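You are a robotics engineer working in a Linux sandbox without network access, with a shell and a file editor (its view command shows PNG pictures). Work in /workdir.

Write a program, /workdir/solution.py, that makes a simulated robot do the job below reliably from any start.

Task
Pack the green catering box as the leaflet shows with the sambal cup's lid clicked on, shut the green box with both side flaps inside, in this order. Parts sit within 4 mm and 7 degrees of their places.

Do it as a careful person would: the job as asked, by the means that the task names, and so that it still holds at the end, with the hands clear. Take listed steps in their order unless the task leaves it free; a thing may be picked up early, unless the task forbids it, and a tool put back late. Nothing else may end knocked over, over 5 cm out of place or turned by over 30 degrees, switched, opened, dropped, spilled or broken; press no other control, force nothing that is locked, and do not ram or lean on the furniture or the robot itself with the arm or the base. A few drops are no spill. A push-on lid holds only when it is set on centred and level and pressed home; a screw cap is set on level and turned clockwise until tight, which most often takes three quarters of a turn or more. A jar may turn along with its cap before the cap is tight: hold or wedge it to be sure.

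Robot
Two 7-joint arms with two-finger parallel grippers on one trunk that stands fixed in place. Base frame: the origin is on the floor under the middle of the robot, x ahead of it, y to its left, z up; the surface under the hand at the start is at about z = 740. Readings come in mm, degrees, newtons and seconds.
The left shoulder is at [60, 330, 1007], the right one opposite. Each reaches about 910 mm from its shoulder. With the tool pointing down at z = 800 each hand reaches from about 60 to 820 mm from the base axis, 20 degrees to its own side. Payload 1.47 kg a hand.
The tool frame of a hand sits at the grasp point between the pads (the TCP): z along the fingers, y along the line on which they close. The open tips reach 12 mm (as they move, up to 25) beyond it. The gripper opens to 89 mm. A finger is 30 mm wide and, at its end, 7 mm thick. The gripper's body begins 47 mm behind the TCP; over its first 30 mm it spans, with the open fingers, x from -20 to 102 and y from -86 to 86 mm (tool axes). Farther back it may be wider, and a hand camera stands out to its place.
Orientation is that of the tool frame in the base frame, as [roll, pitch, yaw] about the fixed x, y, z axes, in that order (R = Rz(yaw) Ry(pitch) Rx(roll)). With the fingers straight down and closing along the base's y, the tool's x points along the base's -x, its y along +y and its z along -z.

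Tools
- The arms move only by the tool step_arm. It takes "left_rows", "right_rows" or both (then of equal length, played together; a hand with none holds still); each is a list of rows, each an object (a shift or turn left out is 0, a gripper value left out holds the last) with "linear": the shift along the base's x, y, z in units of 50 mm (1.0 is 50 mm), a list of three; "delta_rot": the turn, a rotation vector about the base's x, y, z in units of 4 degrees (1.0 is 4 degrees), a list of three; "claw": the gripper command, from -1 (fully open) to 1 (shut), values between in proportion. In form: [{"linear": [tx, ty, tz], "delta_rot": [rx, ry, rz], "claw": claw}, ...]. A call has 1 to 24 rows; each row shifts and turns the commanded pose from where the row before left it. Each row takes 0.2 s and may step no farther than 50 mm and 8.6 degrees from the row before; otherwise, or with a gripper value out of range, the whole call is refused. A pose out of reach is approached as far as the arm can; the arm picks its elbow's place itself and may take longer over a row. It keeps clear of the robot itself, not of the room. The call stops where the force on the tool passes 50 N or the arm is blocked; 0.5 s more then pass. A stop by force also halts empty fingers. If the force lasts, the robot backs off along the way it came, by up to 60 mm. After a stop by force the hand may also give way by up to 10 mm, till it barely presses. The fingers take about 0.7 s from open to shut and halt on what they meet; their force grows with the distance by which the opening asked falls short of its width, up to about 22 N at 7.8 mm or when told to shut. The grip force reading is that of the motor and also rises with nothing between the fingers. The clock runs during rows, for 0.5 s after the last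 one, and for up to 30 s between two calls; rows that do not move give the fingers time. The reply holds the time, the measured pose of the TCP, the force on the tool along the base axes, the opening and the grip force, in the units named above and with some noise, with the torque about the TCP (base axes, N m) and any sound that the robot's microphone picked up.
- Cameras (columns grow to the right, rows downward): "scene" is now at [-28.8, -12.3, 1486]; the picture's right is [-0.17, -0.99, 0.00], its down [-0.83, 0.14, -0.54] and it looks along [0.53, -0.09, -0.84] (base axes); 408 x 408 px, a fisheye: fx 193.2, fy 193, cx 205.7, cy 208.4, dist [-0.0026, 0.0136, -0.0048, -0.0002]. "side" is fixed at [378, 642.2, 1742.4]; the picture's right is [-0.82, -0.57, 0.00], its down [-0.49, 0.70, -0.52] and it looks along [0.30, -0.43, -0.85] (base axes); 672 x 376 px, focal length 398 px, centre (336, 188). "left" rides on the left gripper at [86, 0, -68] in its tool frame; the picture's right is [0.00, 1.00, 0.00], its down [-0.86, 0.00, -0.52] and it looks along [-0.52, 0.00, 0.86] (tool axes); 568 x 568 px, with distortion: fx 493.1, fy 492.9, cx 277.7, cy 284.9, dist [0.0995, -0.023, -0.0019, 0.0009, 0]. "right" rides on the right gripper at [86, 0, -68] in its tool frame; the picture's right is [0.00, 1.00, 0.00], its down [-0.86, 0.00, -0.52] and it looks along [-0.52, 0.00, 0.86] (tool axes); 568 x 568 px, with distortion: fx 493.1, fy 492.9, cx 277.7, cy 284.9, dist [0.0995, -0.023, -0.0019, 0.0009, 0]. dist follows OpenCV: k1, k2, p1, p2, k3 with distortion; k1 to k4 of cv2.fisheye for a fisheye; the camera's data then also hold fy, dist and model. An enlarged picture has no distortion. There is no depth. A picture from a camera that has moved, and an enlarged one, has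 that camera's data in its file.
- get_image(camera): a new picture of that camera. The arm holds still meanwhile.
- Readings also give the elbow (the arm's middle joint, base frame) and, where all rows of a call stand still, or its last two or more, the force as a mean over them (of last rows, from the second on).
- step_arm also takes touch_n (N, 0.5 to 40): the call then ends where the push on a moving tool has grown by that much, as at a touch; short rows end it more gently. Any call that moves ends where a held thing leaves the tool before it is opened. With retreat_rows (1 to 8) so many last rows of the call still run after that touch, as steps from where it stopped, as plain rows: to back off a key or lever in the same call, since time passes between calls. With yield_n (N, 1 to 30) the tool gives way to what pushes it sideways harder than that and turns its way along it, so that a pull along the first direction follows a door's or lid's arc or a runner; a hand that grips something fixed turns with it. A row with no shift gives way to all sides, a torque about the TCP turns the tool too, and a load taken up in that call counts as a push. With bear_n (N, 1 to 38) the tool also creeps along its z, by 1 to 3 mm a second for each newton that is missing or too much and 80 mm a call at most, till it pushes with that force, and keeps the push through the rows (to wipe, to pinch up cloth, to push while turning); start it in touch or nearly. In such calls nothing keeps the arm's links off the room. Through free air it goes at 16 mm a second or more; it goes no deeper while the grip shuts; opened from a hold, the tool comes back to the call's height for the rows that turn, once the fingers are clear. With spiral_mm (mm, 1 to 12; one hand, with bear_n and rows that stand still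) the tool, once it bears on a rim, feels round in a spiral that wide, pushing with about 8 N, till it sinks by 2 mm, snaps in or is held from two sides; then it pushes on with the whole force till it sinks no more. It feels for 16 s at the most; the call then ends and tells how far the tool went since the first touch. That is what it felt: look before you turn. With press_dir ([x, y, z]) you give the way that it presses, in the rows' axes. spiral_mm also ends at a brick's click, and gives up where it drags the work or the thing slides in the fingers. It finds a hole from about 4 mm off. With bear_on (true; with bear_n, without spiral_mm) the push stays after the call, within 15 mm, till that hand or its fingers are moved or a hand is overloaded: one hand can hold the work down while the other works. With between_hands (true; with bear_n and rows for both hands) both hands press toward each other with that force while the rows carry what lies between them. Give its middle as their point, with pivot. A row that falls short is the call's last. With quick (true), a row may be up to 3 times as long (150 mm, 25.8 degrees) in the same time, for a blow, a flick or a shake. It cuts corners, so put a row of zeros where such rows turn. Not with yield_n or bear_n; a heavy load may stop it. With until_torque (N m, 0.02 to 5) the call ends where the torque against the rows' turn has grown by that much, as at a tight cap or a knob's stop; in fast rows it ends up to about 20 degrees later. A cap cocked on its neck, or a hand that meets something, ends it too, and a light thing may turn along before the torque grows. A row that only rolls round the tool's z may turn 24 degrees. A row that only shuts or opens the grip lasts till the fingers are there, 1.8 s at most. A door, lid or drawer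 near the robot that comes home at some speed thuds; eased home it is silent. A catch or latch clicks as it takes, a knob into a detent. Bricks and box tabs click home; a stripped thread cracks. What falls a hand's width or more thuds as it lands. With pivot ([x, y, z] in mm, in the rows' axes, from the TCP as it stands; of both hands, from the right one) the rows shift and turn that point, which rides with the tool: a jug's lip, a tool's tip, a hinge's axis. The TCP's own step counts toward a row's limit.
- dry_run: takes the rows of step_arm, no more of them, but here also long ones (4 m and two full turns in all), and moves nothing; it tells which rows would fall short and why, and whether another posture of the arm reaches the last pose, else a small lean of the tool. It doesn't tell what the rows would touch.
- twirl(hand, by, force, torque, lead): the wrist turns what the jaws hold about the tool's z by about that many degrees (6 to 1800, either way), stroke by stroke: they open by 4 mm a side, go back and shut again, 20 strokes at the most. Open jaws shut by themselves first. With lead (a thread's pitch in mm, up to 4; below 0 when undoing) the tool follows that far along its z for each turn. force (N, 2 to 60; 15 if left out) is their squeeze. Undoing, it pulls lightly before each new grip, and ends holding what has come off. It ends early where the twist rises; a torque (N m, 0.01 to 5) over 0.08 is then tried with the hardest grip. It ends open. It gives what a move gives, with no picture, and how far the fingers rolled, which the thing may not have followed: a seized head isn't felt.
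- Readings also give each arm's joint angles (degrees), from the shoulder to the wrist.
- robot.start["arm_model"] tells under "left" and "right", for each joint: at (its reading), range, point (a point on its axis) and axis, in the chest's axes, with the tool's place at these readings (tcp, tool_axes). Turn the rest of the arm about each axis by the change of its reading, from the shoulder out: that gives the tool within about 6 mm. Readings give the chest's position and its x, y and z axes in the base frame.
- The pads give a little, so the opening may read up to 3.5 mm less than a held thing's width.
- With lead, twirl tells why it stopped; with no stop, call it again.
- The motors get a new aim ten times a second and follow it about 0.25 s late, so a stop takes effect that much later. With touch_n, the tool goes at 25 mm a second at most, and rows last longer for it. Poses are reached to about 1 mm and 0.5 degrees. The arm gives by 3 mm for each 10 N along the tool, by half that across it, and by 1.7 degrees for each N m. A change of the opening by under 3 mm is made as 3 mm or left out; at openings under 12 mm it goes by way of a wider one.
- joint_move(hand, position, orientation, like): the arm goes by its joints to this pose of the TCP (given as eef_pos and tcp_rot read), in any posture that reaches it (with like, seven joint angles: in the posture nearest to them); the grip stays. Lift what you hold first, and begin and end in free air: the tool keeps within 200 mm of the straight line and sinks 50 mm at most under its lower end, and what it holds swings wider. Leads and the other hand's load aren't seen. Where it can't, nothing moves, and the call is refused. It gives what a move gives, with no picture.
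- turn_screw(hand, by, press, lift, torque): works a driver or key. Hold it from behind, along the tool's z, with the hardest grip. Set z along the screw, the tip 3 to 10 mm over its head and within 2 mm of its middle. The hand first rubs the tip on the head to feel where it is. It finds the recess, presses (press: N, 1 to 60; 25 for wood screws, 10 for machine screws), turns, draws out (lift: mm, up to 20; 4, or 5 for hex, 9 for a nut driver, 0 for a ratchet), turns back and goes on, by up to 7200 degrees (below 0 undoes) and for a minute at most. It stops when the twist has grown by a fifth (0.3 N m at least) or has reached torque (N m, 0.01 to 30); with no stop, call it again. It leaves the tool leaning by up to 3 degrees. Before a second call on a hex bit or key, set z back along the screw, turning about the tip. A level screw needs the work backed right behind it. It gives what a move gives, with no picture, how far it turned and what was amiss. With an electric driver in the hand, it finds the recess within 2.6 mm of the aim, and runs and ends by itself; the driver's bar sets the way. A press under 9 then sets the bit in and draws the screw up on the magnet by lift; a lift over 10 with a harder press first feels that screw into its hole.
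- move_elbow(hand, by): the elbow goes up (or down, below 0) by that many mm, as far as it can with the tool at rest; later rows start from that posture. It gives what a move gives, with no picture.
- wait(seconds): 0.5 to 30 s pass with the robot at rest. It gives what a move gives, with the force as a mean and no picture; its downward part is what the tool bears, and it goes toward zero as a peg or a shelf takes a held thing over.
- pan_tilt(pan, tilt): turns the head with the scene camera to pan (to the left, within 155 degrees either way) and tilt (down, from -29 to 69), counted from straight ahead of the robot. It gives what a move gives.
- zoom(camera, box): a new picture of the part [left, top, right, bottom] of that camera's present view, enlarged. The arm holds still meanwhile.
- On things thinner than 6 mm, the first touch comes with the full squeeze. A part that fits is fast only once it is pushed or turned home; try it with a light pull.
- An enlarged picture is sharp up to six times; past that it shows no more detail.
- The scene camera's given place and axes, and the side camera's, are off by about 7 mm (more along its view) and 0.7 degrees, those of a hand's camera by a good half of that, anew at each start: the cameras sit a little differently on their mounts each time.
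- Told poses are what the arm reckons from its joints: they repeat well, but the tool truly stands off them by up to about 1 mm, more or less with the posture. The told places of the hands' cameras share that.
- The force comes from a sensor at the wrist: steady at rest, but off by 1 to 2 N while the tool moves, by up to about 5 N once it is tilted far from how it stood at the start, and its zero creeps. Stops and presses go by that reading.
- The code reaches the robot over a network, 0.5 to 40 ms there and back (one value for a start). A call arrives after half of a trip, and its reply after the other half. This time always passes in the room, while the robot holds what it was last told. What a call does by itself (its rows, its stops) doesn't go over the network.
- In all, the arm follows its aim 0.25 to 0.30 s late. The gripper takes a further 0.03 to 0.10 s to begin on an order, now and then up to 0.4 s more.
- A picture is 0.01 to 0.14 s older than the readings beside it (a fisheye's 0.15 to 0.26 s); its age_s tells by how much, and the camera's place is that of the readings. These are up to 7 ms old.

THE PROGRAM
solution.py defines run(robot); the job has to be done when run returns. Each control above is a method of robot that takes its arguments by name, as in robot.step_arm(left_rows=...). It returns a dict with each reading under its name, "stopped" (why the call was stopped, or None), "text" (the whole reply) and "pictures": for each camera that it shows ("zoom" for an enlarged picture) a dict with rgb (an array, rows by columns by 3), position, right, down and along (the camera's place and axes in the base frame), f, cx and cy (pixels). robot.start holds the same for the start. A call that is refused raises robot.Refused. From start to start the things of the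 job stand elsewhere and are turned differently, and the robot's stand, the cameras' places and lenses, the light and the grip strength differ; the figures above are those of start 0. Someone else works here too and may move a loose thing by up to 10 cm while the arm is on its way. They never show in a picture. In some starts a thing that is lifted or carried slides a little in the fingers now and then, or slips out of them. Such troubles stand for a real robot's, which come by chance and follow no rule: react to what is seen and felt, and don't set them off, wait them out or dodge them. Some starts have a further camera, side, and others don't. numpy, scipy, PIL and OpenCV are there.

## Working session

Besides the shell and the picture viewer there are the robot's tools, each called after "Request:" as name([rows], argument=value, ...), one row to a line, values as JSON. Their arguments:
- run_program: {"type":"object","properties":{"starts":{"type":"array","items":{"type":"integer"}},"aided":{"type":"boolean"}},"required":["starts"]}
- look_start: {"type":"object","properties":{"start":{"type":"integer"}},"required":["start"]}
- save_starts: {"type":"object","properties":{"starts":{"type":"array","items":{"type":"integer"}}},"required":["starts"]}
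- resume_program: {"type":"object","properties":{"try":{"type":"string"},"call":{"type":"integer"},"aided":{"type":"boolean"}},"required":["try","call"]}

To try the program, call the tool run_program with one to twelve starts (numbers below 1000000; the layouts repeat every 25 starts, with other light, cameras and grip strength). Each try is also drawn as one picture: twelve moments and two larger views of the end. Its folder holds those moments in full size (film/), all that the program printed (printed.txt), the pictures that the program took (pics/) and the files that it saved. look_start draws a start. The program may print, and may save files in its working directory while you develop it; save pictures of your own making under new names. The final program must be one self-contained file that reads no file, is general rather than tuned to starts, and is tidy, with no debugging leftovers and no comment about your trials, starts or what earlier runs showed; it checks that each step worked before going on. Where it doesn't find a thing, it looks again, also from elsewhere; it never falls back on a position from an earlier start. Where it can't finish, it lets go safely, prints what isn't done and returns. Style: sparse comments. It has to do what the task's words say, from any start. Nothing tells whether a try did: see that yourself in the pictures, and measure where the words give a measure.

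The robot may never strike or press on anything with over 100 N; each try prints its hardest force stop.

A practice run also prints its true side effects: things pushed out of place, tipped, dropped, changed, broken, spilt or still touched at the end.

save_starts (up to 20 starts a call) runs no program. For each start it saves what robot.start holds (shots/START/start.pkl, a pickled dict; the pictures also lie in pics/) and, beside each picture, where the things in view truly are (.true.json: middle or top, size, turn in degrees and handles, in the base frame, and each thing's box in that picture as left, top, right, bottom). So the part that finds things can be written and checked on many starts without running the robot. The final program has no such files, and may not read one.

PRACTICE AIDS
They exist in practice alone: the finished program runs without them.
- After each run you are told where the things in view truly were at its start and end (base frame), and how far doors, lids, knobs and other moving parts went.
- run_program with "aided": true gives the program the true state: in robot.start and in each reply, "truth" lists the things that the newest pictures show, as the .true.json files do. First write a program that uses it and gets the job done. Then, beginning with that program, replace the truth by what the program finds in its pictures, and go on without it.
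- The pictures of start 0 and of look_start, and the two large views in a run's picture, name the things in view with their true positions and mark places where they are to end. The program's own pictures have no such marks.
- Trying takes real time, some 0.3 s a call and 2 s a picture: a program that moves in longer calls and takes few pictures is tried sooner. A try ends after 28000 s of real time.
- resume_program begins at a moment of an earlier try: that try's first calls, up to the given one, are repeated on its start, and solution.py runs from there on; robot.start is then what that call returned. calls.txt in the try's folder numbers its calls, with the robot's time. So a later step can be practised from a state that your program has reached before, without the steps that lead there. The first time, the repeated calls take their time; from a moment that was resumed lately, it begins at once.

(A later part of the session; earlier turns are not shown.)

```bash
cd /workdir; ls; ls src dev; wc -l src/*.py
```

```text
__pycache__
data
dev
dev.sh
m_side0.png
m_side12.png
m_side24.png
mk.sh
mo.py
mont.py
pics
runs
shots
solution.py
src
src_040
start0
summ.py
summ.txt
t.png
t1.png
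dev:
c4.py
c5.py
c6.py
c7.py
c8.py
c9.py
cal1.py
cal2.py
cal3.py
cam.py
collect.py
drop.py
dv.py
e1.py
e2.py
e3.py
e4.py
e4lib.py
ed.py
env.py
f1.py
h1.py
k1.py
kin.py
l1.py
lay.py
lay25.py
lib0.py
n1.py
p1.py
p2.py
p3.py
p4.py
p5.py
p6.py
p7.py
p8.py
plan_test.py
r1.py
r2.py
r3.py
r4.py
r5.pkl
r5.py
res.py
s1.py
s2.py
shape.py
shape2.py
t1.py
truth.py
v1.py
v2.py
v3.py
v4.py
v5.py
v7.py
v8.py
wrap.py
x1.py
x2.py
x3.py
x4.py
x5.py

src:
a_geom.py
b_arm.py
c_things.py
d_sight.py
e_eyes.py
f_plan.py
g_job.py
  170 src/a_geom.py
  161 src/b_arm.py
  191 src/c_things.py
  248 src/d_sight.py
  199 src/e_eyes.py
  282 src/f_plan.py
  663 src/g_job.py
 1914 total
```

```bash
cd /workdir; cat src/a_geom.py src/b_arm.py
```

```text
"""Packs the green catering box as its leaflet shows, and shuts it. Units: mm, degrees, newtons."""
import collections
import contextlib
import copy
import functools
import itertools

import cv2
import numpy as np
from scipy.spatial.transform import Rotation

TABLE = 740.0
NEAREST_WALL = -500.0
OPEN = 88.9


class Trouble(Exception):
    """A step did not go as it should."""


# ---------------------------------------------------------------- geometry

def shift(x=0.0, y=0.0, z=0.0):
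    pose = np.eye(4)
    pose[:3, 3] = x, y, z
    return pose


def spin(vector):
    pose = np.eye(4)
    pose[:3, :3] = Rotation.from_rotvec(vector, degrees=True).as_matrix()
    return pose


def rx(angle):
    return spin([angle, 0, 0])


def ry(angle):
    return spin([0, angle, 0])


def rz(angle):
    return spin([0, 0, angle])


def inv(pose):
    return np.linalg.inv(pose)


def apply(pose, points):
    return np.asarray(points, float) @ pose[:3, :3].T + pose[:3, 3]


def norm(v):
    return np.linalg.norm(v, axis=-1)


def unit(v):
    return v / np.maximum(norm(v)[..., None], 1e-9)


def apart(a, b):
    return norm(a[:3, 3] - b[:3, 3])


def wrap(angle):
    return (angle + 180) % 360 - 180


def bearing(v):
    return np.degrees(np.arctan2(v[..., 1], v[..., 0]))


def yaw_of(pose):
    return bearing(pose[:3, 0])


def tilt_of(pose):
    return np.degrees(np.arccos(np.clip(pose[2, 2], -1, 1)))


def level(pose):
    return shift(*pose[:3, 3]) @ rz(yaw_of(pose))


def turn_between(a, b):
    return Rotation.from_matrix(b[..., :3, :3] @ np.swapaxes(a[..., :3, :3], -1, -2)).as_rotvec(degrees=True)


def downward(heading, lean=0.0):
    """Fingers down and camera toward heading, the wrist leaning back from it."""
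    return rz(heading) @ ry(-lean) @ rx(180)


def block(xs, ys, zs, pose=np.eye(4)):
    """An oriented block, as its middle's pose and its half sizes."""
    span = np.array([xs, ys, zs], float)
    return pose @ shift(*span.mean(1)), np.abs(span[:, 1] - span[:, 0]) / 2


def carried(pose, blocks):
    return [(pose @ middle, half) for middle, half in blocks]


def stacked(blocks):
    return np.array([middle for middle, _ in blocks]), np.array([half for _, half in blocks])


def clearance(some, others, beyond=80.0):
    """The least gap between two sets of blocks, by separating axes; below zero where they overlap."""
    if not some or not others:
        return beyond
    (a, half_a), (b, half_b) = stacked(some), stacked(others)
    apart = a[:, None, :3, 3] - b[:, :3, 3]
    outside = np.maximum(np.abs(np.einsum('nmi,mij->nmj', apart, b[:, :3, :3])) - half_b, 0)
    i, j = np.nonzero(norm(outside) - norm(half_a)[:, None] < beyond)
    if not len(i):
        return beyond
    a, b = a[i, :3, :3].transpose(0, 2, 1), b[j, :3, :3].transpose(0, 2, 1)
    axes = np.concatenate([a, b, np.cross(a[:, :, None], b[:, None]).reshape(-1, 9, 3)], 1)
    spans = np.concatenate([a * half_a[i, :, None], b * half_b[j, :, None], apart[i, j, None]], 1)
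    reach = np.abs(unit(axes) @ spans.transpose(0, 2, 1))
    gap = np.where(norm(axes) > 1e-3, reach[..., 6] - reach[..., :6].sum(-1), -1e3)
    return min(beyond, gap.max(1).min())


def hidden(blocks, points, eye):
    """Which points are covered by the blocks, seen from eye."""
    if not blocks:
        return np.zeros(len(points), bool)
    middles, half = stacked(blocks)
    local = (np.vstack([eye, points]) - middles[:, None, :3, 3]) @ middles[:, :3, :3]
    start, half = local[:, :1], half[:, None]
    ray = local[:, 1:] - start + 1e-9
    a, b = (-half - start) / ray, (half - start) / ray
    enter, leave = np.minimum(a, b).max(-1), np.maximum(a, b).min(-1)
    return ((enter < leave) & (leave > 0) & (enter < 1 - 3 / norm(points - eye))).any(0)


# ---------------------------------------------------------------- the gripper, in its tool frame

MOUNT = shift(86, 0, -68) @ ry(-31.2) @ rz(90)


def tip(width):
    """How far the finger tips reach beyond the TCP."""
    return np.sqrt(55 ** 2 - (width / 2 - 9) ** 2) - 29.9


def finger_blocks(width):
    y, z = width / 2, tip(width)
    knuckle = np.interp(width, [0, 27, OPEN], [50, 64, 86])
    parts = []
    for s in (1, -1):
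        parts += [block((-15, 15), (s * y, s * (y + 7)), (z - 40, z)),
                  block((-9, 9), (s * (y + 6), s * (y + 14)), (z - 42, z - 10)),
                  block((-11, 11), (s * (y + 2), s * (y + 17.5)), (z - 54, z - 40)),
                  block((-11, 11), (s * (y + 2), s * (y + 17.5 + knuckle) / 2), (-45, z - 52)),
                  block((-11, 11), (0, s * knuckle), (-85, np.interp(width, [0, OPEN], [-36, -45])))]
    return parts


BODY = [block((-28, 28), (-52, 52), (-85, -47)), block((-38, 38), (-52, 52), (-155, -85)),
        block((-58, -30), (-16, 16), (-120, -82)), block((30, 111), (-22, 22), (-102, -62)),
        block((-48, 48), (-48, 48), (-290, -155))]


def hand_blocks(width):
    return finger_blocks(width) + BODY


# ---------------------------------------------------------------- the arms

Load = collections.namedtuple('Load', 'name pose shape origin way')


class Arm:
    def __init__(self, rig, name):
        self.rig, self.name = rig, name
        self.side = 1 if name == 'left' else -1
        model, chest = rig.state['arm_model'][name], np.array(rig.state['chest position'])
        self.zero, self.limits = np.array(model['at']), np.array(model['range'])
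        self.pivots, self.axes = np.array(model['point']) + chest, unit(np.array(model['axis']))
        self.tool = shift(*(model['tcp'] + chest))
        self.tool[:3, :3] = np.array(model['tool_axes']).T
        self.mount = self.told_mount = inv(self.pose) @ camera_pose(rig.state['pictures'][name])
        self.grey = np.full(3, 128, np.float32)
        self.rest = viewpoint([430, 0, 790], 590, 90 * self.side, -44)
        self.other = self.load = None

    def read(self, key):
        return np.array(self.rig.state[f'{self.name}_{key}'], float)

    @property
    def pose(self):
        pose = shift(*self.read('eef_pos'))
        pose[:3, :3] = Rotation.from_euler('xyz', self.read('tcp_rot'), degrees=True).as_matrix()
        return pose

    @property
    def width(self):
        return float(self.read('grip_width'))

    @property
    def force(self):
        return self.read('contact_force')

    @property
    def burden(self):
        return carried(self.load.pose, self.load.shape) if self.load else []

    def azimuth(self, point):
        return bearing(np.asarray(point)[..., :2] - self.pivots[0, :2])

    def twist(self, pose):
        """The camera's heading, counted from the way the arm points."""
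        return wrap(bearing(pose[..., :3, 1]) + 90 - self.azimuth(pose[..., :3, 3]))

    def forward(self, joints):
        """The tool's poses, and a point on each joint's axis and its direction."""
        turn, offset = np.eye(3)[None], np.zeros((len(joints), 3))
        points, axes = [], []
        for angle, pivot, axis in zip((joints - self.zero).T, self.pivots, self.axes):
            points.append(turn @ pivot + offset)
            axes.append(np.broadcast_to(turn @ axis, offset.shape))
            turn = turn @ Rotation.from_rotvec(np.outer(angle, axis), degrees=True).as_matrix()
            offset = points[-1] - turn @ pivot
        poses = np.tile(np.eye(4), (len(joints), 1, 1))
        poses[:, :3, :3], poses[:, :3, 3] = turn, offset
        return poses @ self.tool, np.stack(points, 1), np.stack(axes, 1)

    def off_wall(self, poses, points):
        """How far the arm and the hand stay from the wall on the right."""
        hand = poses[:, 1] @ np.array([(111, 0, -80, 1), (0, 70, -60, 1), (0, -70, -60, 1)]).T - 10
        return np.hstack([points[:, 2:, 1] - (90, 90, 75, 75, 60), hand]).min(1) - self.rig.wall

    def converge(self, joints, poses, rounds, swivel=False):
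        """Moves joint angles by the least that reaches the poses; the third joint only if it may swivel."""
        for _ in range(rounds):
            reached, points, axes = self.forward(joints)
            error = np.hstack([(poses - reached)[:, :3, 3], 250 * np.radians(turn_between(reached, poses))])
            jac = np.concatenate([np.cross(axes, reached[:, None, :3, 3] - points), 250 * axes], -1)
            jac[:, 2] *= swivel
            step = np.linalg.solve(jac.transpose(0, 2, 1) @ jac + 100 * np.eye(6), error[..., None])
            step = np.degrees(jac @ step)[..., 0]
            joints = joints + step * np.minimum(1, 25 / (np.abs(step).max(1, keepdims=True) + 1e-9))
            joints[:, 3] = np.maximum(joints[:, 3], 30)
        return joints, points, norm(error)

    def solve(self, poses, spare=0.0):
        """Joint angles with the elbow up, and whether each pose is within easy reach."""
        poses = np.asarray(poses).reshape(-1, 4, 4)
        joints = np.tile([0.0, 10, 0, 100, 0, 70, 0], (len(poses), 1))
        joints[:, 0], joints[:, 6] = -self.side * self.azimuth(poses[:, :3, 3]), self.side * self.twist(poses)
        joints, points, error = self.converge(joints, poses, 18)
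        room = np.c_[joints - self.limits[:, 0] - 6, self.limits[:, 1] - joints - 6, 159 - joints[:, 3],
                     joints[:, 3] - 32, joints[:, 5] - 9, self.off_wall(poses, points) / 2 + 2]
        return joints, (error < 1) & (room.min(1) > spare)

    def steady_rows(self, poses):
        """How many of the poses the arm can follow before its elbow has drifted aside."""
        joints = self.read('joint angles')[None]
        for row, pose in enumerate(poses):
            joints = self.converge(joints, pose[None], 3, swivel=True)[0]
            if abs(joints[0, 2]) > 22:
                return max(row, 1)
        return len(poses)

    def glide(self, a, b, share):
        """Poses between a and b that keep the wrist off its stop."""
        heading = [self.twist(p) + self.azimuth(p[:3, 3]) for p in (a, b)]
        first = rz(-heading[0]) @ a
        tilt = turn_between(first, rz(-heading[1]) @ b)
        poses = np.array([rz(heading[0] + s * (heading[1] - heading[0])) @ spin(s * tilt) @ first for s in share])
        poses[:, :3, 3] = a[:3, 3] + np.outer(share, b[:3, 3] - a[:3, 3])
        return poses

    def path(self, stops, step=40.0, turn=8.0):
        """One pose a row, from the first stop through the others, resting for a row at each corner."""
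        poses = [stops[0]]
        for a, b in zip(stops, stops[1:]):
            probe = self.glide(a, b, np.linspace(0, 1, 5))
            angle = norm(turn_between(probe[:-1], probe[1:])).max() * 4
            rows = max(1, int(np.ceil(max(norm(b[:3, 3] - a[:3, 3]) / step, angle / turn))))
            poses += [*self.glide(a, b, np.arange(1, rows + 1) / rows), b]
        return np.array(poses[:-1])

    def grip(self, width):
        self.rig.call('step_arm', **{f'{self.name}_rows': [{'claw': float(np.clip(1 - 2 * width / OPEN, -1, 1))}]})

    def swing(self, pose, joints):
        """Goes to a pose in free air by the joints."""
        angles = Rotation.from_matrix(pose[:3, :3]).as_euler('xyz', degrees=True)
        return self.rig.call('joint_move', hand=self.name, position=pose[:3, 3].tolist(), orientation=angles.tolist(),
                             like=joints.tolist())['stopped']


class Rig:
    def __init__(self, robot):
        self.robot, self.state, self.heard, self.wall = robot, dict(robot.start), '', NEAREST_WALL
        self.arms = self.left, self.right = Arm(self, 'left'), Arm(self, 'right')
        self.left.other, self.right.other = self.right, self.left

    def call(self, tool, **arguments):
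        try:
            reply = getattr(self.robot, tool)(**arguments)
        except self.robot.Refused as refusal:
            raise Trouble(f'{tool} was refused: {refusal}')
        self.state.update(reply)
        self.heard += str(reply.get('heard', ''))
        return reply

    def play(self, paths, **options):
        """Runs the arms' paths together; returns why they stopped early, if they did."""
        steps = np.array([np.c_[np.diff(poses[:, :3, 3], axis=0) / 50, turn_between(poses[:-1], poses[1:]) / 4]
                          for poses in paths.values()])
        parts = (np.maximum(norm(steps[..., :3]), norm(steps[..., 3:]) / 2.1).max(0) + 1).astype(int)
        steps = np.repeat(steps / parts[:, None], parts, 1)
        for first in range(0, parts.sum(), 24):
            rows = {f'{arm.name}_rows': [{'linear': row[:3].tolist(), 'delta_rot': row[3:].tolist()} for row in some]
                    for arm, some in zip(paths, steps[:, first:first + 24])}
            stopped = self.call('step_arm', **rows, **options)['stopped']
            if stopped:
                return stopped
        return None


def viewpoint(target, distance, heading, slant=0.0):
    """The tool pose whose camera faces target: from straight above, or slanted toward heading."""
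    return shift(*target) @ rz(heading) @ ry(-slant) @ rz(-90) @ rx(180) @ shift(z=-distance) @ inv(MOUNT)
```

```bash
cd /workdir; cat src/c_things.py src/d_sight.py
```

```text
# ---------------------------------------------------------------- the things, each with its origin in the middle of its base

RIM = (105.5, 69.1, 56.7)
FOOT = (95, 62.8)
LID = (101.9, 139.5)
LID_AT_REST = 105.0
HALF_SHUT = 48.0
FOLDED = 98.0
SPRUNG = 52.0
FLAP = [(0, 22.5), (18, 20), (26, 12), (47.5, 15), (47.5, 73), (0, 136)]
DIVIDERS = [((-23.7, -58), (-23.7, 58)), ((-23.7, 8.2), (86, 8.2)), ((-86, -23.6), (-23.7, -23.6)),
            ((26.3, -58), (26.3, 8.2)), ((59, -58), (59, 8.2))]
EDGES = [(-86.7, -58.8), (86.7, -58.8), (86.7, 58.8), (-86.7, 58.8)]
WALLS = [(a, b, 19.3) for a, b in DIVIDERS] + [(a, b, 25.5) for a, b in zip(EDGES, EDGES[1:] + EDGES[:1])]
SIZE = {'box': (211, 138, 57), 'liner': (176, 120, 26), 'rice': (54, 75, 40), 'drumstick': (98, 42, 32), 'cup': (40, 40, 30),
        'cap': (45, 45, 10), 'tofu': (27, 56, 29), 'tempeh': (21, 57, 32), 'cucumber': (55, 26, 25)}
PLACE = {'liner': ('box', (0, 0, 1)), 'rice': ('liner', (-55.8, 17.7, 3)), 'drumstick': ('liner', (30.9, 33.5, 3)),
         'cup': ('liner', (0.4, -24.5, 3)), 'cap': ('cup', (0, 0, 23)), 'tofu': ('liner', (42.4, -25, 3)),
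         'tempeh': ('liner', (72.8, -25, 3)), 'cucumber': ('liner', (-55.6, -40.8, 3))}
ORDER = ('liner', 'drumstick', 'rice', 'cup', 'cap', 'tofu', 'tempeh', 'cucumber')
THINGS = ('box',) + ORDER
ROUND = ('cup', 'cap')
FOODS = ('rice', 'drumstick', 'tofu', 'tempeh', 'cucumber')
# How a thing may come to lie after a fall, and from what tilt it drops back onto its base.
LYING = {'rice': [ry(90)], 'drumstick': [rx(75), rx(-75)], 'cup': [ry(85)], 'cap': [ry(180)], 'tofu': [ry(90)], 'tempeh': [ry(90)]}
STEADY = {'rice': 25, 'drumstick': 40, 'cup': 12, 'cap': 66, 'tofu': 18, 'tempeh': 10, 'cucumber': 30}


def middle(name, pose):
    return apply(pose, (0, 0, SIZE[name][2] / 2))


def lid_frame(angle):
    """In the box's frame; the lid runs along -y from its hinge, and is shut at 0."""
    return shift(0, *RIM[1:]) @ rx(-angle)


def flap_frame(side, angle, fold):
    return lid_frame(angle) @ shift(side * LID[0]) @ ry(side * fold)


def box_blocks(angle, *folds):
    parts = [block((-FOOT[0], FOOT[0]), (-FOOT[1], FOOT[1]), (0, 1)),
             block((-LID[0], LID[0]), (-LID[1], 0), (-0.5, 0.5), lid_frame(angle))]
    for side, fold in zip((-1, 1), folds):
        flap = flap_frame(side, angle, fold)
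        parts += [block((-1, 0), (-66, 66), (0, 58), rz(90 - 90 * side) @ shift(FOOT[0]) @ ry(10.9)),
                  block((-1, 0), (-101, 101), (0, 57.4), rz(90 * side) @ shift(FOOT[1]) @ ry(7)),
                  block((0, side * 47.5), (-78, -13), (-0.5, 0.5), flap),
                  block((0, side * 24), (-115, -78), (-0.5, 0.5), flap)]
    return parts


def solid(name):
    x, y, z = np.array(SIZE[name]) / (2, 2, 1)
    if name == 'liner':
        return [block((-x, x), (-y, y), (0, 3))] + [
            block((min(a[0], b[0]) - 1, max(a[0], b[0]) + 1), (min(a[1], b[1]) - 1, max(a[1], b[1]) + 1), (0, top))
            for a, b, top in WALLS]
    if name in ROUND:
        return [block((-0.96 * x, 0.96 * x), (-0.4 * x, 0.4 * x), (0, z), rz(a)) for a in (0, 45, 90, 135)]
    if name == 'drumstick':
        return [block((-x + 3, 2), (-y + 2, y - 2), (0, z - 3)), block((2, x), (-11, 11), (3, z - 6))]
    return [block((-x + 1, x - 1), (-y + 1, y - 1), (0, z - 2))]


def alike(name):
    """The turns about the vertical that leave a thing looking the same."""
    step = 30 if name in ROUND else 360 if name in ('box', 'liner', 'drumstick') else 180
    return np.array([rz(angle) for angle in range(0, 360, step)])


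class Scene:
    """Where the things are believed to be, and the angles of the box's lid and flaps."""

    def __init__(self):
        self.at, self.trodden, self.dishes, self.failed, self.fallen = {}, [], [], [], set()
        self.hinges, self.clicked = np.array([LID_AT_REST, 0, 0]), False

    def after(self, name, pose):
        """The scene as it would be with a thing at another pose."""
        then = copy.deepcopy(self)
        then.move(name, pose)
        return then

    def shape(self, name):
        return box_blocks(*self.hinges) if name == 'box' else solid(name)

    def blocks(self, *without):
        return [b for name, pose in self.at.items() if name not in without for b in carried(pose, self.shape(name))]

    def obstacles(self, *without):
        """The things, the table, the trunk, and what lies behind the things, where the leaflet and the bottle stand."""
        room = [block((0, 1200), (-900, 900), (TABLE - 50, TABLE)), block((-200, 150), (-200, 200), (0, 1600))]
        for y in range(-600, 601, 200):
            back = max([780] + [spot[0] + 50 for spot in self.trodden if abs(spot[1] - y) < 220])
            room.append(block((0, 200), (-100, 100), (0, 310), shift(back, y, TABLE) @ ry(30)))
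        return self.blocks(*without) + room

    def inside(self, name):
        if name == 'box' or not {'box', name} <= self.at.keys():
            return False
        return (np.abs(middle(name, inv(self.at['box']) @ self.at[name])[:2]) < RIM[:2]).all()

    def stands(self, name):
        return tilt_of(self.at[name]) < 1 and self.at[name][2, 3] < TABLE + (30 if name == 'cap' else 6)

    def contents(self):
        return [name for name in ORDER if self.inside(name)]

    def move(self, name, pose):
        if name == 'box':
            self.at.update({rider: pose @ inv(self.at[name]) @ self.at[rider] for rider in self.contents()})
        if name == 'cap' and self.clicked:
            self.at['cup'] = pose @ inv(shift(*PLACE['cap'][1]))
        self.at[name] = pose
        self.trodden.append(pose[:2, 3])

    def target(self, name):
        parent, spot = PLACE[name]
        base = self.target('cup') if name == 'cap' and self.clicked else self.at[parent]
        return shift(*base[:3, 3]) @ rz(yaw_of(self.at['box' if parent == 'box' else 'liner'])) @ shift(*spot)

    def error(self, name):
        """How far a thing is from its place, in mm and in degrees."""
        pose, target = self.at[name], self.target(name)
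        turn = tilt_of(pose) if name in ROUND else norm(turn_between(pose @ alike(name), target)).min()
        return np.array([norm(middle(name, pose) - middle(name, target)), turn])

    def offset(self, name):
        """The shift that brings a thing to its place, counted half from the liner and half from the box."""
        ideal = self.after('liner', self.target('liner'))
        return ((self.target(name) + ideal.target(name)) / 2 - self.at[name])[:2, 3]

    @property
    def capped(self):
        return self.clicked or self.inside('cap') and self.error('cap')[0] < 5

    def packed(self, name):
        return self.inside(name) and (self.error(name) < (10, 12)).all() and (name != 'cap' or self.clicked)


# ---------------------------------------------------------------- how each thing is held

def pinch(point, heading, lean, width, depth=0.0, roll=0.0):
    """The tool's pose when the pads' lowest corner reaches depth past point."""
    corner = np.interp(abs(lean), [0, 20], [15.5, 5])
    ahead = np.sign(lean) * (15.5 * np.cos(np.radians(lean)) - corner)
    above = 15.5 * abs(np.sin(np.radians(lean))) - depth
    return shift(*point) @ rz(heading) @ rx(roll) @ shift(ahead, 0, above) @ downward(0, lean) @ shift(z=-tip(width))


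Grip = collections.namedtuple('Grip', 'width approach squeeze release drop')
GRIP = {'box': Grip(0.4, 24, 0, 14, shift(0, 0, 0.5)),
        'liner': Grip(2, 18, 0, 12, shift(0, 0, 0.5)),
        'rice': Grip(52, 72, 50, 57, shift(0, 1, 8)),
        'drumstick': Grip(39, 60, 36.5, 43, shift(1, -2, 14) @ rz(-2)),
        'cup': Grip(39.6, 60, 36, 45, shift(-0.8, 0, 0.5)),
        'cap': Grip(44.6, 62, 37, 49, shift(0, 0, 0.5)),
        'tofu': Grip(23, 44, 22.5, 28, shift(0, 0, 10)),
        'tempeh': Grip(20, 40, 17.5, 23.5, shift(0, 0, 10)),
        'cucumber': Grip(24.8, 44, 22.5, 28, shift(0, 1.5, 14))}
LEANS = (0, 12, 20, 26, 32, 38, -12, -20)
HOVER = 72.0


@functools.cache
def grasps(name):
    """Ways to hold a thing, as the tool's poses in the thing's frame, and how much each is disliked."""
    if name == 'box':
        ways = [((s * 101.5, -10, 35), h, 0, 11 * s * np.sign(h)) for s in (1, -1) for h in (-90, 90)]
        ways += [((x, -66.5, 35), h, 0, 7 if h == 0 else -7) for x in (0, -45, 45) for h in (0, 180)]
    elif name == 'liner':
        ways = [((0, 8.2, 7), h, 0, 0) for h in (0, 180)]
        ways += [((x, y, 7), h, 0, 0) for x, y in ((-23.7, 31), (26.3, -22), (59, -22)) for h in (90, -90)]
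    elif name == 'drumstick':
        ways = [((-20, 0, 14.3), h, 5, 19 if h == 0 else -19) for h in (0, 180)]
    else:
        height = {'rice': 17, 'cup': 15, 'cap': 1.5, 'tofu': 14.5, 'tempeh': 19, 'cucumber': 11.5}[name]
        headings = range(0, 360, 30) if name in ROUND else (0, 180) if name == 'cucumber' else (90, -90)
        ways = [((0, 0, height), h, 0, 0) for h in headings]
    poses = [pinch(point, h, lean, GRIP[name].width, depth, roll) for point, h, depth, roll in ways for lean in LEANS]
    return np.array(poses), np.array([abs(lean) + 12 * (lean < 0) + 0.1 * norm(w[0][:2]) for w in ways for lean in LEANS])


def fork(side, angle, fold, width=3.5, back=0.0, aside=0.0):
    """The tool's pose, in the box's frame, when the fingers straddle a flap from above."""
    return (flap_frame(side, angle, fold) @ shift(30 * side, -74 - back, -aside) @ rx(-90) @ rz(90 + 90 * side)
            @ shift(z=-tip(width)))


# ---------------------------------------------------------------- what the things look like

# Ranges of log(red/green), log(green/blue) and log(green), all counted from the table's grey.
RED = [(0.5, 2.0), (-0.1, 0.35), (-2.2, 0.3)]
GLARING_RED = [(0.2, 0.5), (-0.08, 0.1), (-0.3, 0.7)]
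DARK = [(-0.3, 0.3), (-0.3, 0.3), (-5, -0.75)]
TONES = {'fingers': [DARK], 'liner': [DARK], 'cap': [RED, GLARING_RED], 'cup': [RED, GLARING_RED],
         'box': [[(0.035, 0.17), (0.085, 0.32), (-1.3, 0.7)], [(-0.9, -0.15), (0.05, 0.5), (-2.2, 0.1)]],
         'rice': [[(0.015, 0.07), (0.03, 0.10), (-1.1, 0.65)]],
         'drumstick': [[(0.33, 0.6), (0.42, 1.0), (-1.6, 0.2)]],
         'tofu': [[(0.17, 0.31), (0.6, 1.2), (-1.2, 0.5)]],
         'tempeh': [[(0.27, 0.5), (0.2, 0.58), (-1.9, -0.1)]],
         'cucumber': [[(-0.5, -0.14), (0.3, 0.95), (-1.6, 0.4)]]}


def corners(xs, ys, zs):
    return np.array(list(itertools.product(xs, ys, zs)), float)


def ring(radius, height, count=40):
    angle = np.linspace(0, 2 * np.pi, count, endpoint=False)
    return np.c_[radius * np.cos(angle), radius * np.sin(angle), np.full(count, height)]


def pillow(half, powers):
    """A superellipsoid."""
    grid = np.stack(np.meshgrid(*[np.linspace(-1, 1, 9)] * 3), -1).reshape(-1, 3)
    rays = grid[np.abs(grid).max(1) == 1]
    lo, hi = np.zeros(len(rays)), np.ones(len(rays))
    for _ in range(20):
        scale = (lo + hi) / 2
        inside = (np.abs(rays * scale[:, None]) ** np.asarray(powers)).sum(1) < 1
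        lo, hi = np.where(inside, scale, lo), np.where(inside, hi, scale)
    return rays * lo[:, None] * half + (0, 0, half[2])


def drumstick(sections):
    rings = [ring(1, 0, 20)[:, [2, 0, 1]] * (0, wide, high) + (x, 0, z) for x, z, wide, high in sections]
    return [np.vstack(rings[a:b + 1]) for a, b in ((0, 5), (5, 6), (6, 7), (7, 8), (8, 11))]


SECTIONS = [(-48.7, 15.3, 2.7, 2.8), (-46, 15.2, 10, 8), (-40, 15, 16, 12), (-31, 14.7, 19.2, 14.4),
            (-20, 14.3, 20.8, 15.9), (-5, 13.8, 17.3, 13.4), (10, 12.5, 11.8, 10.8), (22, 11.1, 8.6, 7.7),
            (32, 9.9, 8.4, 8.3), (40, 9, 11.4, 10.1), (46, 8.2, 9.4, 8.3), (48.2, 7.9, 3, 3)]
FORMS = {'liner': [corners((-87.7, 87.7), (-59.8, 59.8), (0, 25.5))],
         'rice': [pillow((27.1, 37.4, 19.1), (4.1, 4.6, 4.5))],
         'tofu': [pillow((13.1, 27.5, 14.2), (7.1, 7.4, 5.6))],
         'tempeh': [pillow((10.2, 27.7, 16.1), (7.9, 8.8, 7.5))],
         'cucumber': [pillow((27, 12.5, 12.5), (3, 3, 3))],
         'drumstick': drumstick(SECTIONS),
         'cup': [np.vstack([ring(17.5, 0), ring(20, 30)])],
         'cap': [np.vstack([ring(22.2, 0), ring(22.4, 9), ring(21.4, 10)])]}
SAMBAL = [ring(18.1, 30), ring(18.3, 21)]
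HOLLOW = [ring(20.3, 0), ring(20.3, 8.5)]


def laid(name, pose, floor):
    """The pose, raised or lowered until the thing rests on floor."""
    points = np.vstack(FORMS[name])
    return shift(z=floor + points[:, 2].min() - apply(pose, points)[:, 2].min()) @ pose


def box_form(angle, *folds):
    parts = [np.vstack([corners((-RIM[0], RIM[0]), (-RIM[1], RIM[1]), RIM[2:]),
                        corners((-FOOT[0], FOOT[0]), (-FOOT[1], FOOT[1]), (0,))]),
             apply(lid_frame(angle), corners((-LID[0], LID[0]), (-LID[1], 0), (0,)))]
    for side, fold in zip((-1, 1), folds):
        flap = apply(flap_frame(side, angle, fold), [(side * u, -s, 0) for u, s in FLAP])
        parts += [flap[[0, 1, 4, 5]], flap[1:5]]
    return parts


def wall_form(eye):
    """The faces of the liner's dividers, and the inner ones of its sides, that are turned to the eye."""
    faces = []
    for a, b, top in WALLS:
        normal = unit(np.subtract(b, a))[::-1] * (-1, 1)
        ahead = (eye[:2] - a) @ normal
        if (abs(ahead) if (a, b) in DIVIDERS else ahead) > 0.15 * eye[2]:
            faces.append(np.array([(*(end + np.sign(ahead) * normal), z) for end in (a, b) for z in (4.2, top)]))
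    return faces


def pad_form(width):
    y, z = width / 2, tip(width)
    return [part for s in (1, -1) for part in (
        corners((-15, 15), (s * (y + 1.7), s * (y + 8)), (z - 45, z - 0.8)),
        corners((-13.9, 13.9), (s * y, s * (y + 2)), (z - 45, z - 1.4)))]


# ---------------------------------------------------------------- pictures

def camera_pose(picture):
    pose = shift(*picture['position'])
    pose[:3, :3] = np.array([picture['right'], picture['down'], picture['along']]).T
    return pose


def likeness(tone, rgb):
    """How well colours, white balanced, agree with a tone."""
    r, g, b = np.moveaxis(np.log(np.maximum(rgb, 0) + 0.03), -1, 0)
    found = np.stack([r - g, g - b, g], -1)
    best = 0
    for lo, hi in np.transpose(TONES[tone], (0, 2, 1)):
        miss = np.maximum(np.maximum(lo - found, found - hi), 0) / np.minimum(0.2 * (hi - lo), (0.15, 0.15, 0.2))
        best = np.maximum(best, np.exp(-(miss ** 2).sum(-1)))
    return best


def contrast(a, b):
    """The difference between colours, with more weight on hue than on brightness."""
    return norm((a - b) @ np.array([[0.33, 2, 0], [0.34, -2, 2], [0.33, 0, -2]], np.float32))


class View:
    def __init__(self, arm, picture):
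        self.arm, self.width, self.load, self.picture = arm, arm.width, arm.load, picture
        self.near = carried(arm.other.pose, hand_blocks(arm.other.width) + arm.other.burden)
        self.raw = cv2.GaussianBlur(np.asarray(picture['rgb'], np.float32), (0, 0), 0.8)
        self.tool = camera_pose(picture) @ inv(arm.told_mount)

    @property
    def camera(self):
        return self.tool @ self.arm.mount

    def project(self, points, camera=None):
        local = apply(inv(self.camera if camera is None else camera), points)
        x, y = np.moveaxis(np.clip(local[..., :2] / np.maximum(local[..., 2:], 1), -1.2, 1.2), -1, 0)
        p = self.picture
        k1, k2, p1, p2, k3 = p.get('dist', np.zeros(5))
        r = x * x + y * y
        gain = 1 + r * (k1 + r * (k2 + r * k3))
        return np.stack([p['cx'] + p['f'] * (x * gain + 2 * p1 * x * y + p2 * (r + 2 * x * x)),
                         p['cy'] + p.get('fy', p['f']) * (y * gain + 2 * p2 * x * y + p1 * (r + 2 * y * y))], -1)

    def framed(self, pixels, border=4):
        return ((pixels > border) & (pixels < np.array(self.raw.shape[1::-1]) - 1 - border)).all(-1)

    def colour(self, pixels):
        flat = pixels.reshape(len(pixels), -1, 2).astype(np.float32)
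        found = cv2.remap(self.raw, flat, None, cv2.INTER_LINEAR, borderMode=cv2.BORDER_REPLICATE)
        return found.reshape(*pixels.shape[:-1], 3) / self.arm.grey

    def fingers(self):
        return [(middle, half + 1.5) for middle, half in carried(self.tool, finger_blocks(self.width))]

    def outline(self, parts, spacing, camera=None, common=False):
        """Spots round convex parts, or round what they have in common: each between two points, with its normal."""
        local = apply(inv(self.camera if camera is None else camera), np.vstack(parts))
        flat = self.picture['f'] * local[:, :2] / np.maximum(local[:, 2:], 15)
        spots, fences = [], []
        for first, part in zip(np.cumsum([0] + [len(p) for p in parts]), parts):
            a = first + cv2.convexHull(flat[first:first + len(part)].astype(np.float32), returnPoints=False).ravel()
            b = np.roll(a, -1)
            length = norm(flat[b] - flat[a]) + 1e-9
            normal = unit(flat[b] - flat[a])[:, ::-1] * (1, -1)
            along = np.arange(spacing / 2, length.sum(), spacing)
            edge = np.searchsorted(np.cumsum(length), along)
            share = 1 - (np.cumsum(length)[edge] - along) / length[edge]
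            edge_on = cv2.contourArea(flat[a].astype(np.float32)) < length.sum()
            spots.append(np.c_[a[edge], b[edge], share, normal[edge]][:0 if edge_on else None])
            fences.append((normal, (normal * flat[a]).sum(1)))
        spots = np.vstack(spots)
        a, b, share, normal = spots[:, 0].astype(int), spots[:, 1].astype(int), spots[:, 2:3], spots[:, 3:]
        probe = flat[a] + share * (flat[b] - flat[a]) + (-0.5 if common else 1.5) * normal
        outside = np.array([(probe @ n.T > offset).any(1) for n, offset in fences])
        free = ~outside.any(0) if common else outside.all(0)
        depth = np.maximum(local[:, 2:], 15)
        share = share * depth[a] / (share * depth[a] + (1 - share) * depth[b])
        return a[free], b[free], share[free], normal[free]

    def edges(self, tone, pixels, normals, reach):
        """At each pixel along the normals: how sure it is that the thing ends there, and where exactly."""
        steps = np.arange(-reach - 5, reach + 5.5)
        line = pixels[:, None] + steps[:, None] * normals[:, None]
        aside = 1.2 * normals[:, None, ::-1] * (1, -1)
        rgb = sum(self.colour(line + k * aside) for k in (-1, 0, 1)) / 3
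        if tone == 'walls':  # darker than the level faces above and below them
            light = np.log(rgb.mean(-1) + 0.05)
            slope, faint = np.maximum(light[:, 2:] - light[:, :-2], 0), 0.08
            fitting = likeness('liner', rgb[:, 2:-8]) * likeness('liner', rgb[:, 7:-3] / 2)
        else:
            slope, like = contrast(rgb[:, 2:], rgb[:, :-2]), likeness(tone, rgb)
            faint, fitting = 0.012 + 0.03 * rgb[:, 5:-5, 1], like[:, 2:-8] * (1 - 0.75 * like[:, 8:-2] * (tone != 'rice'))
        here, before, after = slope[:, 4:-4], slope[:, 3:-5], slope[:, 5:-3]
        sharp = np.maximum(here - (slope[:, :-8] + slope[:, 8:]) / 2, here / 5) * ((here >= before) & (here > after))
        sure = sharp / (sharp + faint) * (0.12 + fitting)
        return sure, steps[5:-5] + np.clip((after - before) / (4 * here - 2 * before - 2 * after + 1e-9), -1, 1)


def best_guess(slope, profiles, pull, reach):
    """Of many trial steps, the one that brings most of the outline onto edges."""
    blurred = cv2.GaussianBlur(np.pad(profiles, ((0, 0), (4, 4))), (0, 1), reach / 10 + 0.5)
    spread = np.linalg.cholesky(np.linalg.inv(slope.T @ slope / len(slope) / (0.45 * reach) ** 2 + pull))
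    dice, step = np.random.default_rng(0), np.zeros(len(pull))
    for scale in (1, 0.35):
        trials = np.vstack([step, step + scale * dice.normal(size=(600, len(step))) @ spread.T])
        column = np.clip(np.rint(trials @ slope.T) + reach + 4, 0, 2 * reach + 8).astype(int)
        step = trials[blurred[np.arange(len(slope)), column].sum(1).argmax()]
    return step


def adjust(terms, start, spread, reaches):
    """Finds the values for which outlines lie on the pictures' edges.

    Each term is (view, tone, covering blocks, model), where model(values) gives the camera's pose and the parts.
    Returns the values, how well the outlines agree with the edges (0 to 1), and the most that a view shows of one."""
    values, pull = np.array(start, float), np.diag(1 / np.square(spread))
    for reach in reaches:
        found, shown = [], 0.0
        for view, tone, cover, model in terms:
            camera, parts = model(values)
            if not parts:
                continue
            a, b, share, normals = view.outline(parts, 5, camera, common=tone == 'cup')

            def spots(form):
                points = np.vstack(form)
                return points[a] + share * (points[b] - points[a])

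            pixels = view.project(spots(parts), camera)
            seen = view.framed(pixels) & ~hidden(cover, spots(parts), camera[:3, 3])
            if seen.any():
                shown = max(shown, seen.mean())
                a, b, share, normals, pixels = a[seen], b[seen], share[seen], normals[seen], pixels[seen]
                varied = [model(values + 0.02 * step) for step in np.eye(len(values))]
                slope = np.array([((view.project(spots(p), c) - pixels) * normals).sum(1) / 0.02 for c, p in varied])
                found.append((slope.T, *view.edges(tone, pixels, normals, reach)))
        if not found:
            return values, 0.0, 0.0
        slope, profiles, places = (np.vstack(part) for part in zip(*found))
        step = best_guess(slope, profiles, pull, reach) if reach > 5 else np.zeros(len(values))
        width = max(3, 0.4 * reach)
        best = (profiles * np.exp(-0.7 * ((places - (slope @ step)[:, None]) / width) ** 2)).argmax(1)
        miss, sure = places[np.arange(len(best)), best], profiles[np.arange(len(best)), best]
        for scale in np.geomspace(width, width / 3, 5):
            weight = 2.7 * sure / (1 + ((miss - slope @ step) / scale) ** 2) ** 2 / width ** 2
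            step = np.linalg.solve((slope.T * weight) @ slope + pull, slope.T @ (weight * miss) - pull @ (values - start))
        values += step
    agreement = np.minimum(sure / 0.5, 1) * np.exp(-((miss - slope @ step) / 2.5) ** 2)
    return values, agreement.sum() / max(len(miss), 25), shown


def nudged(pose, values):
    """A pose shifted along and turned about its own axes."""
    return pose @ shift(*values[:3]) @ spin(values[3:6])
```

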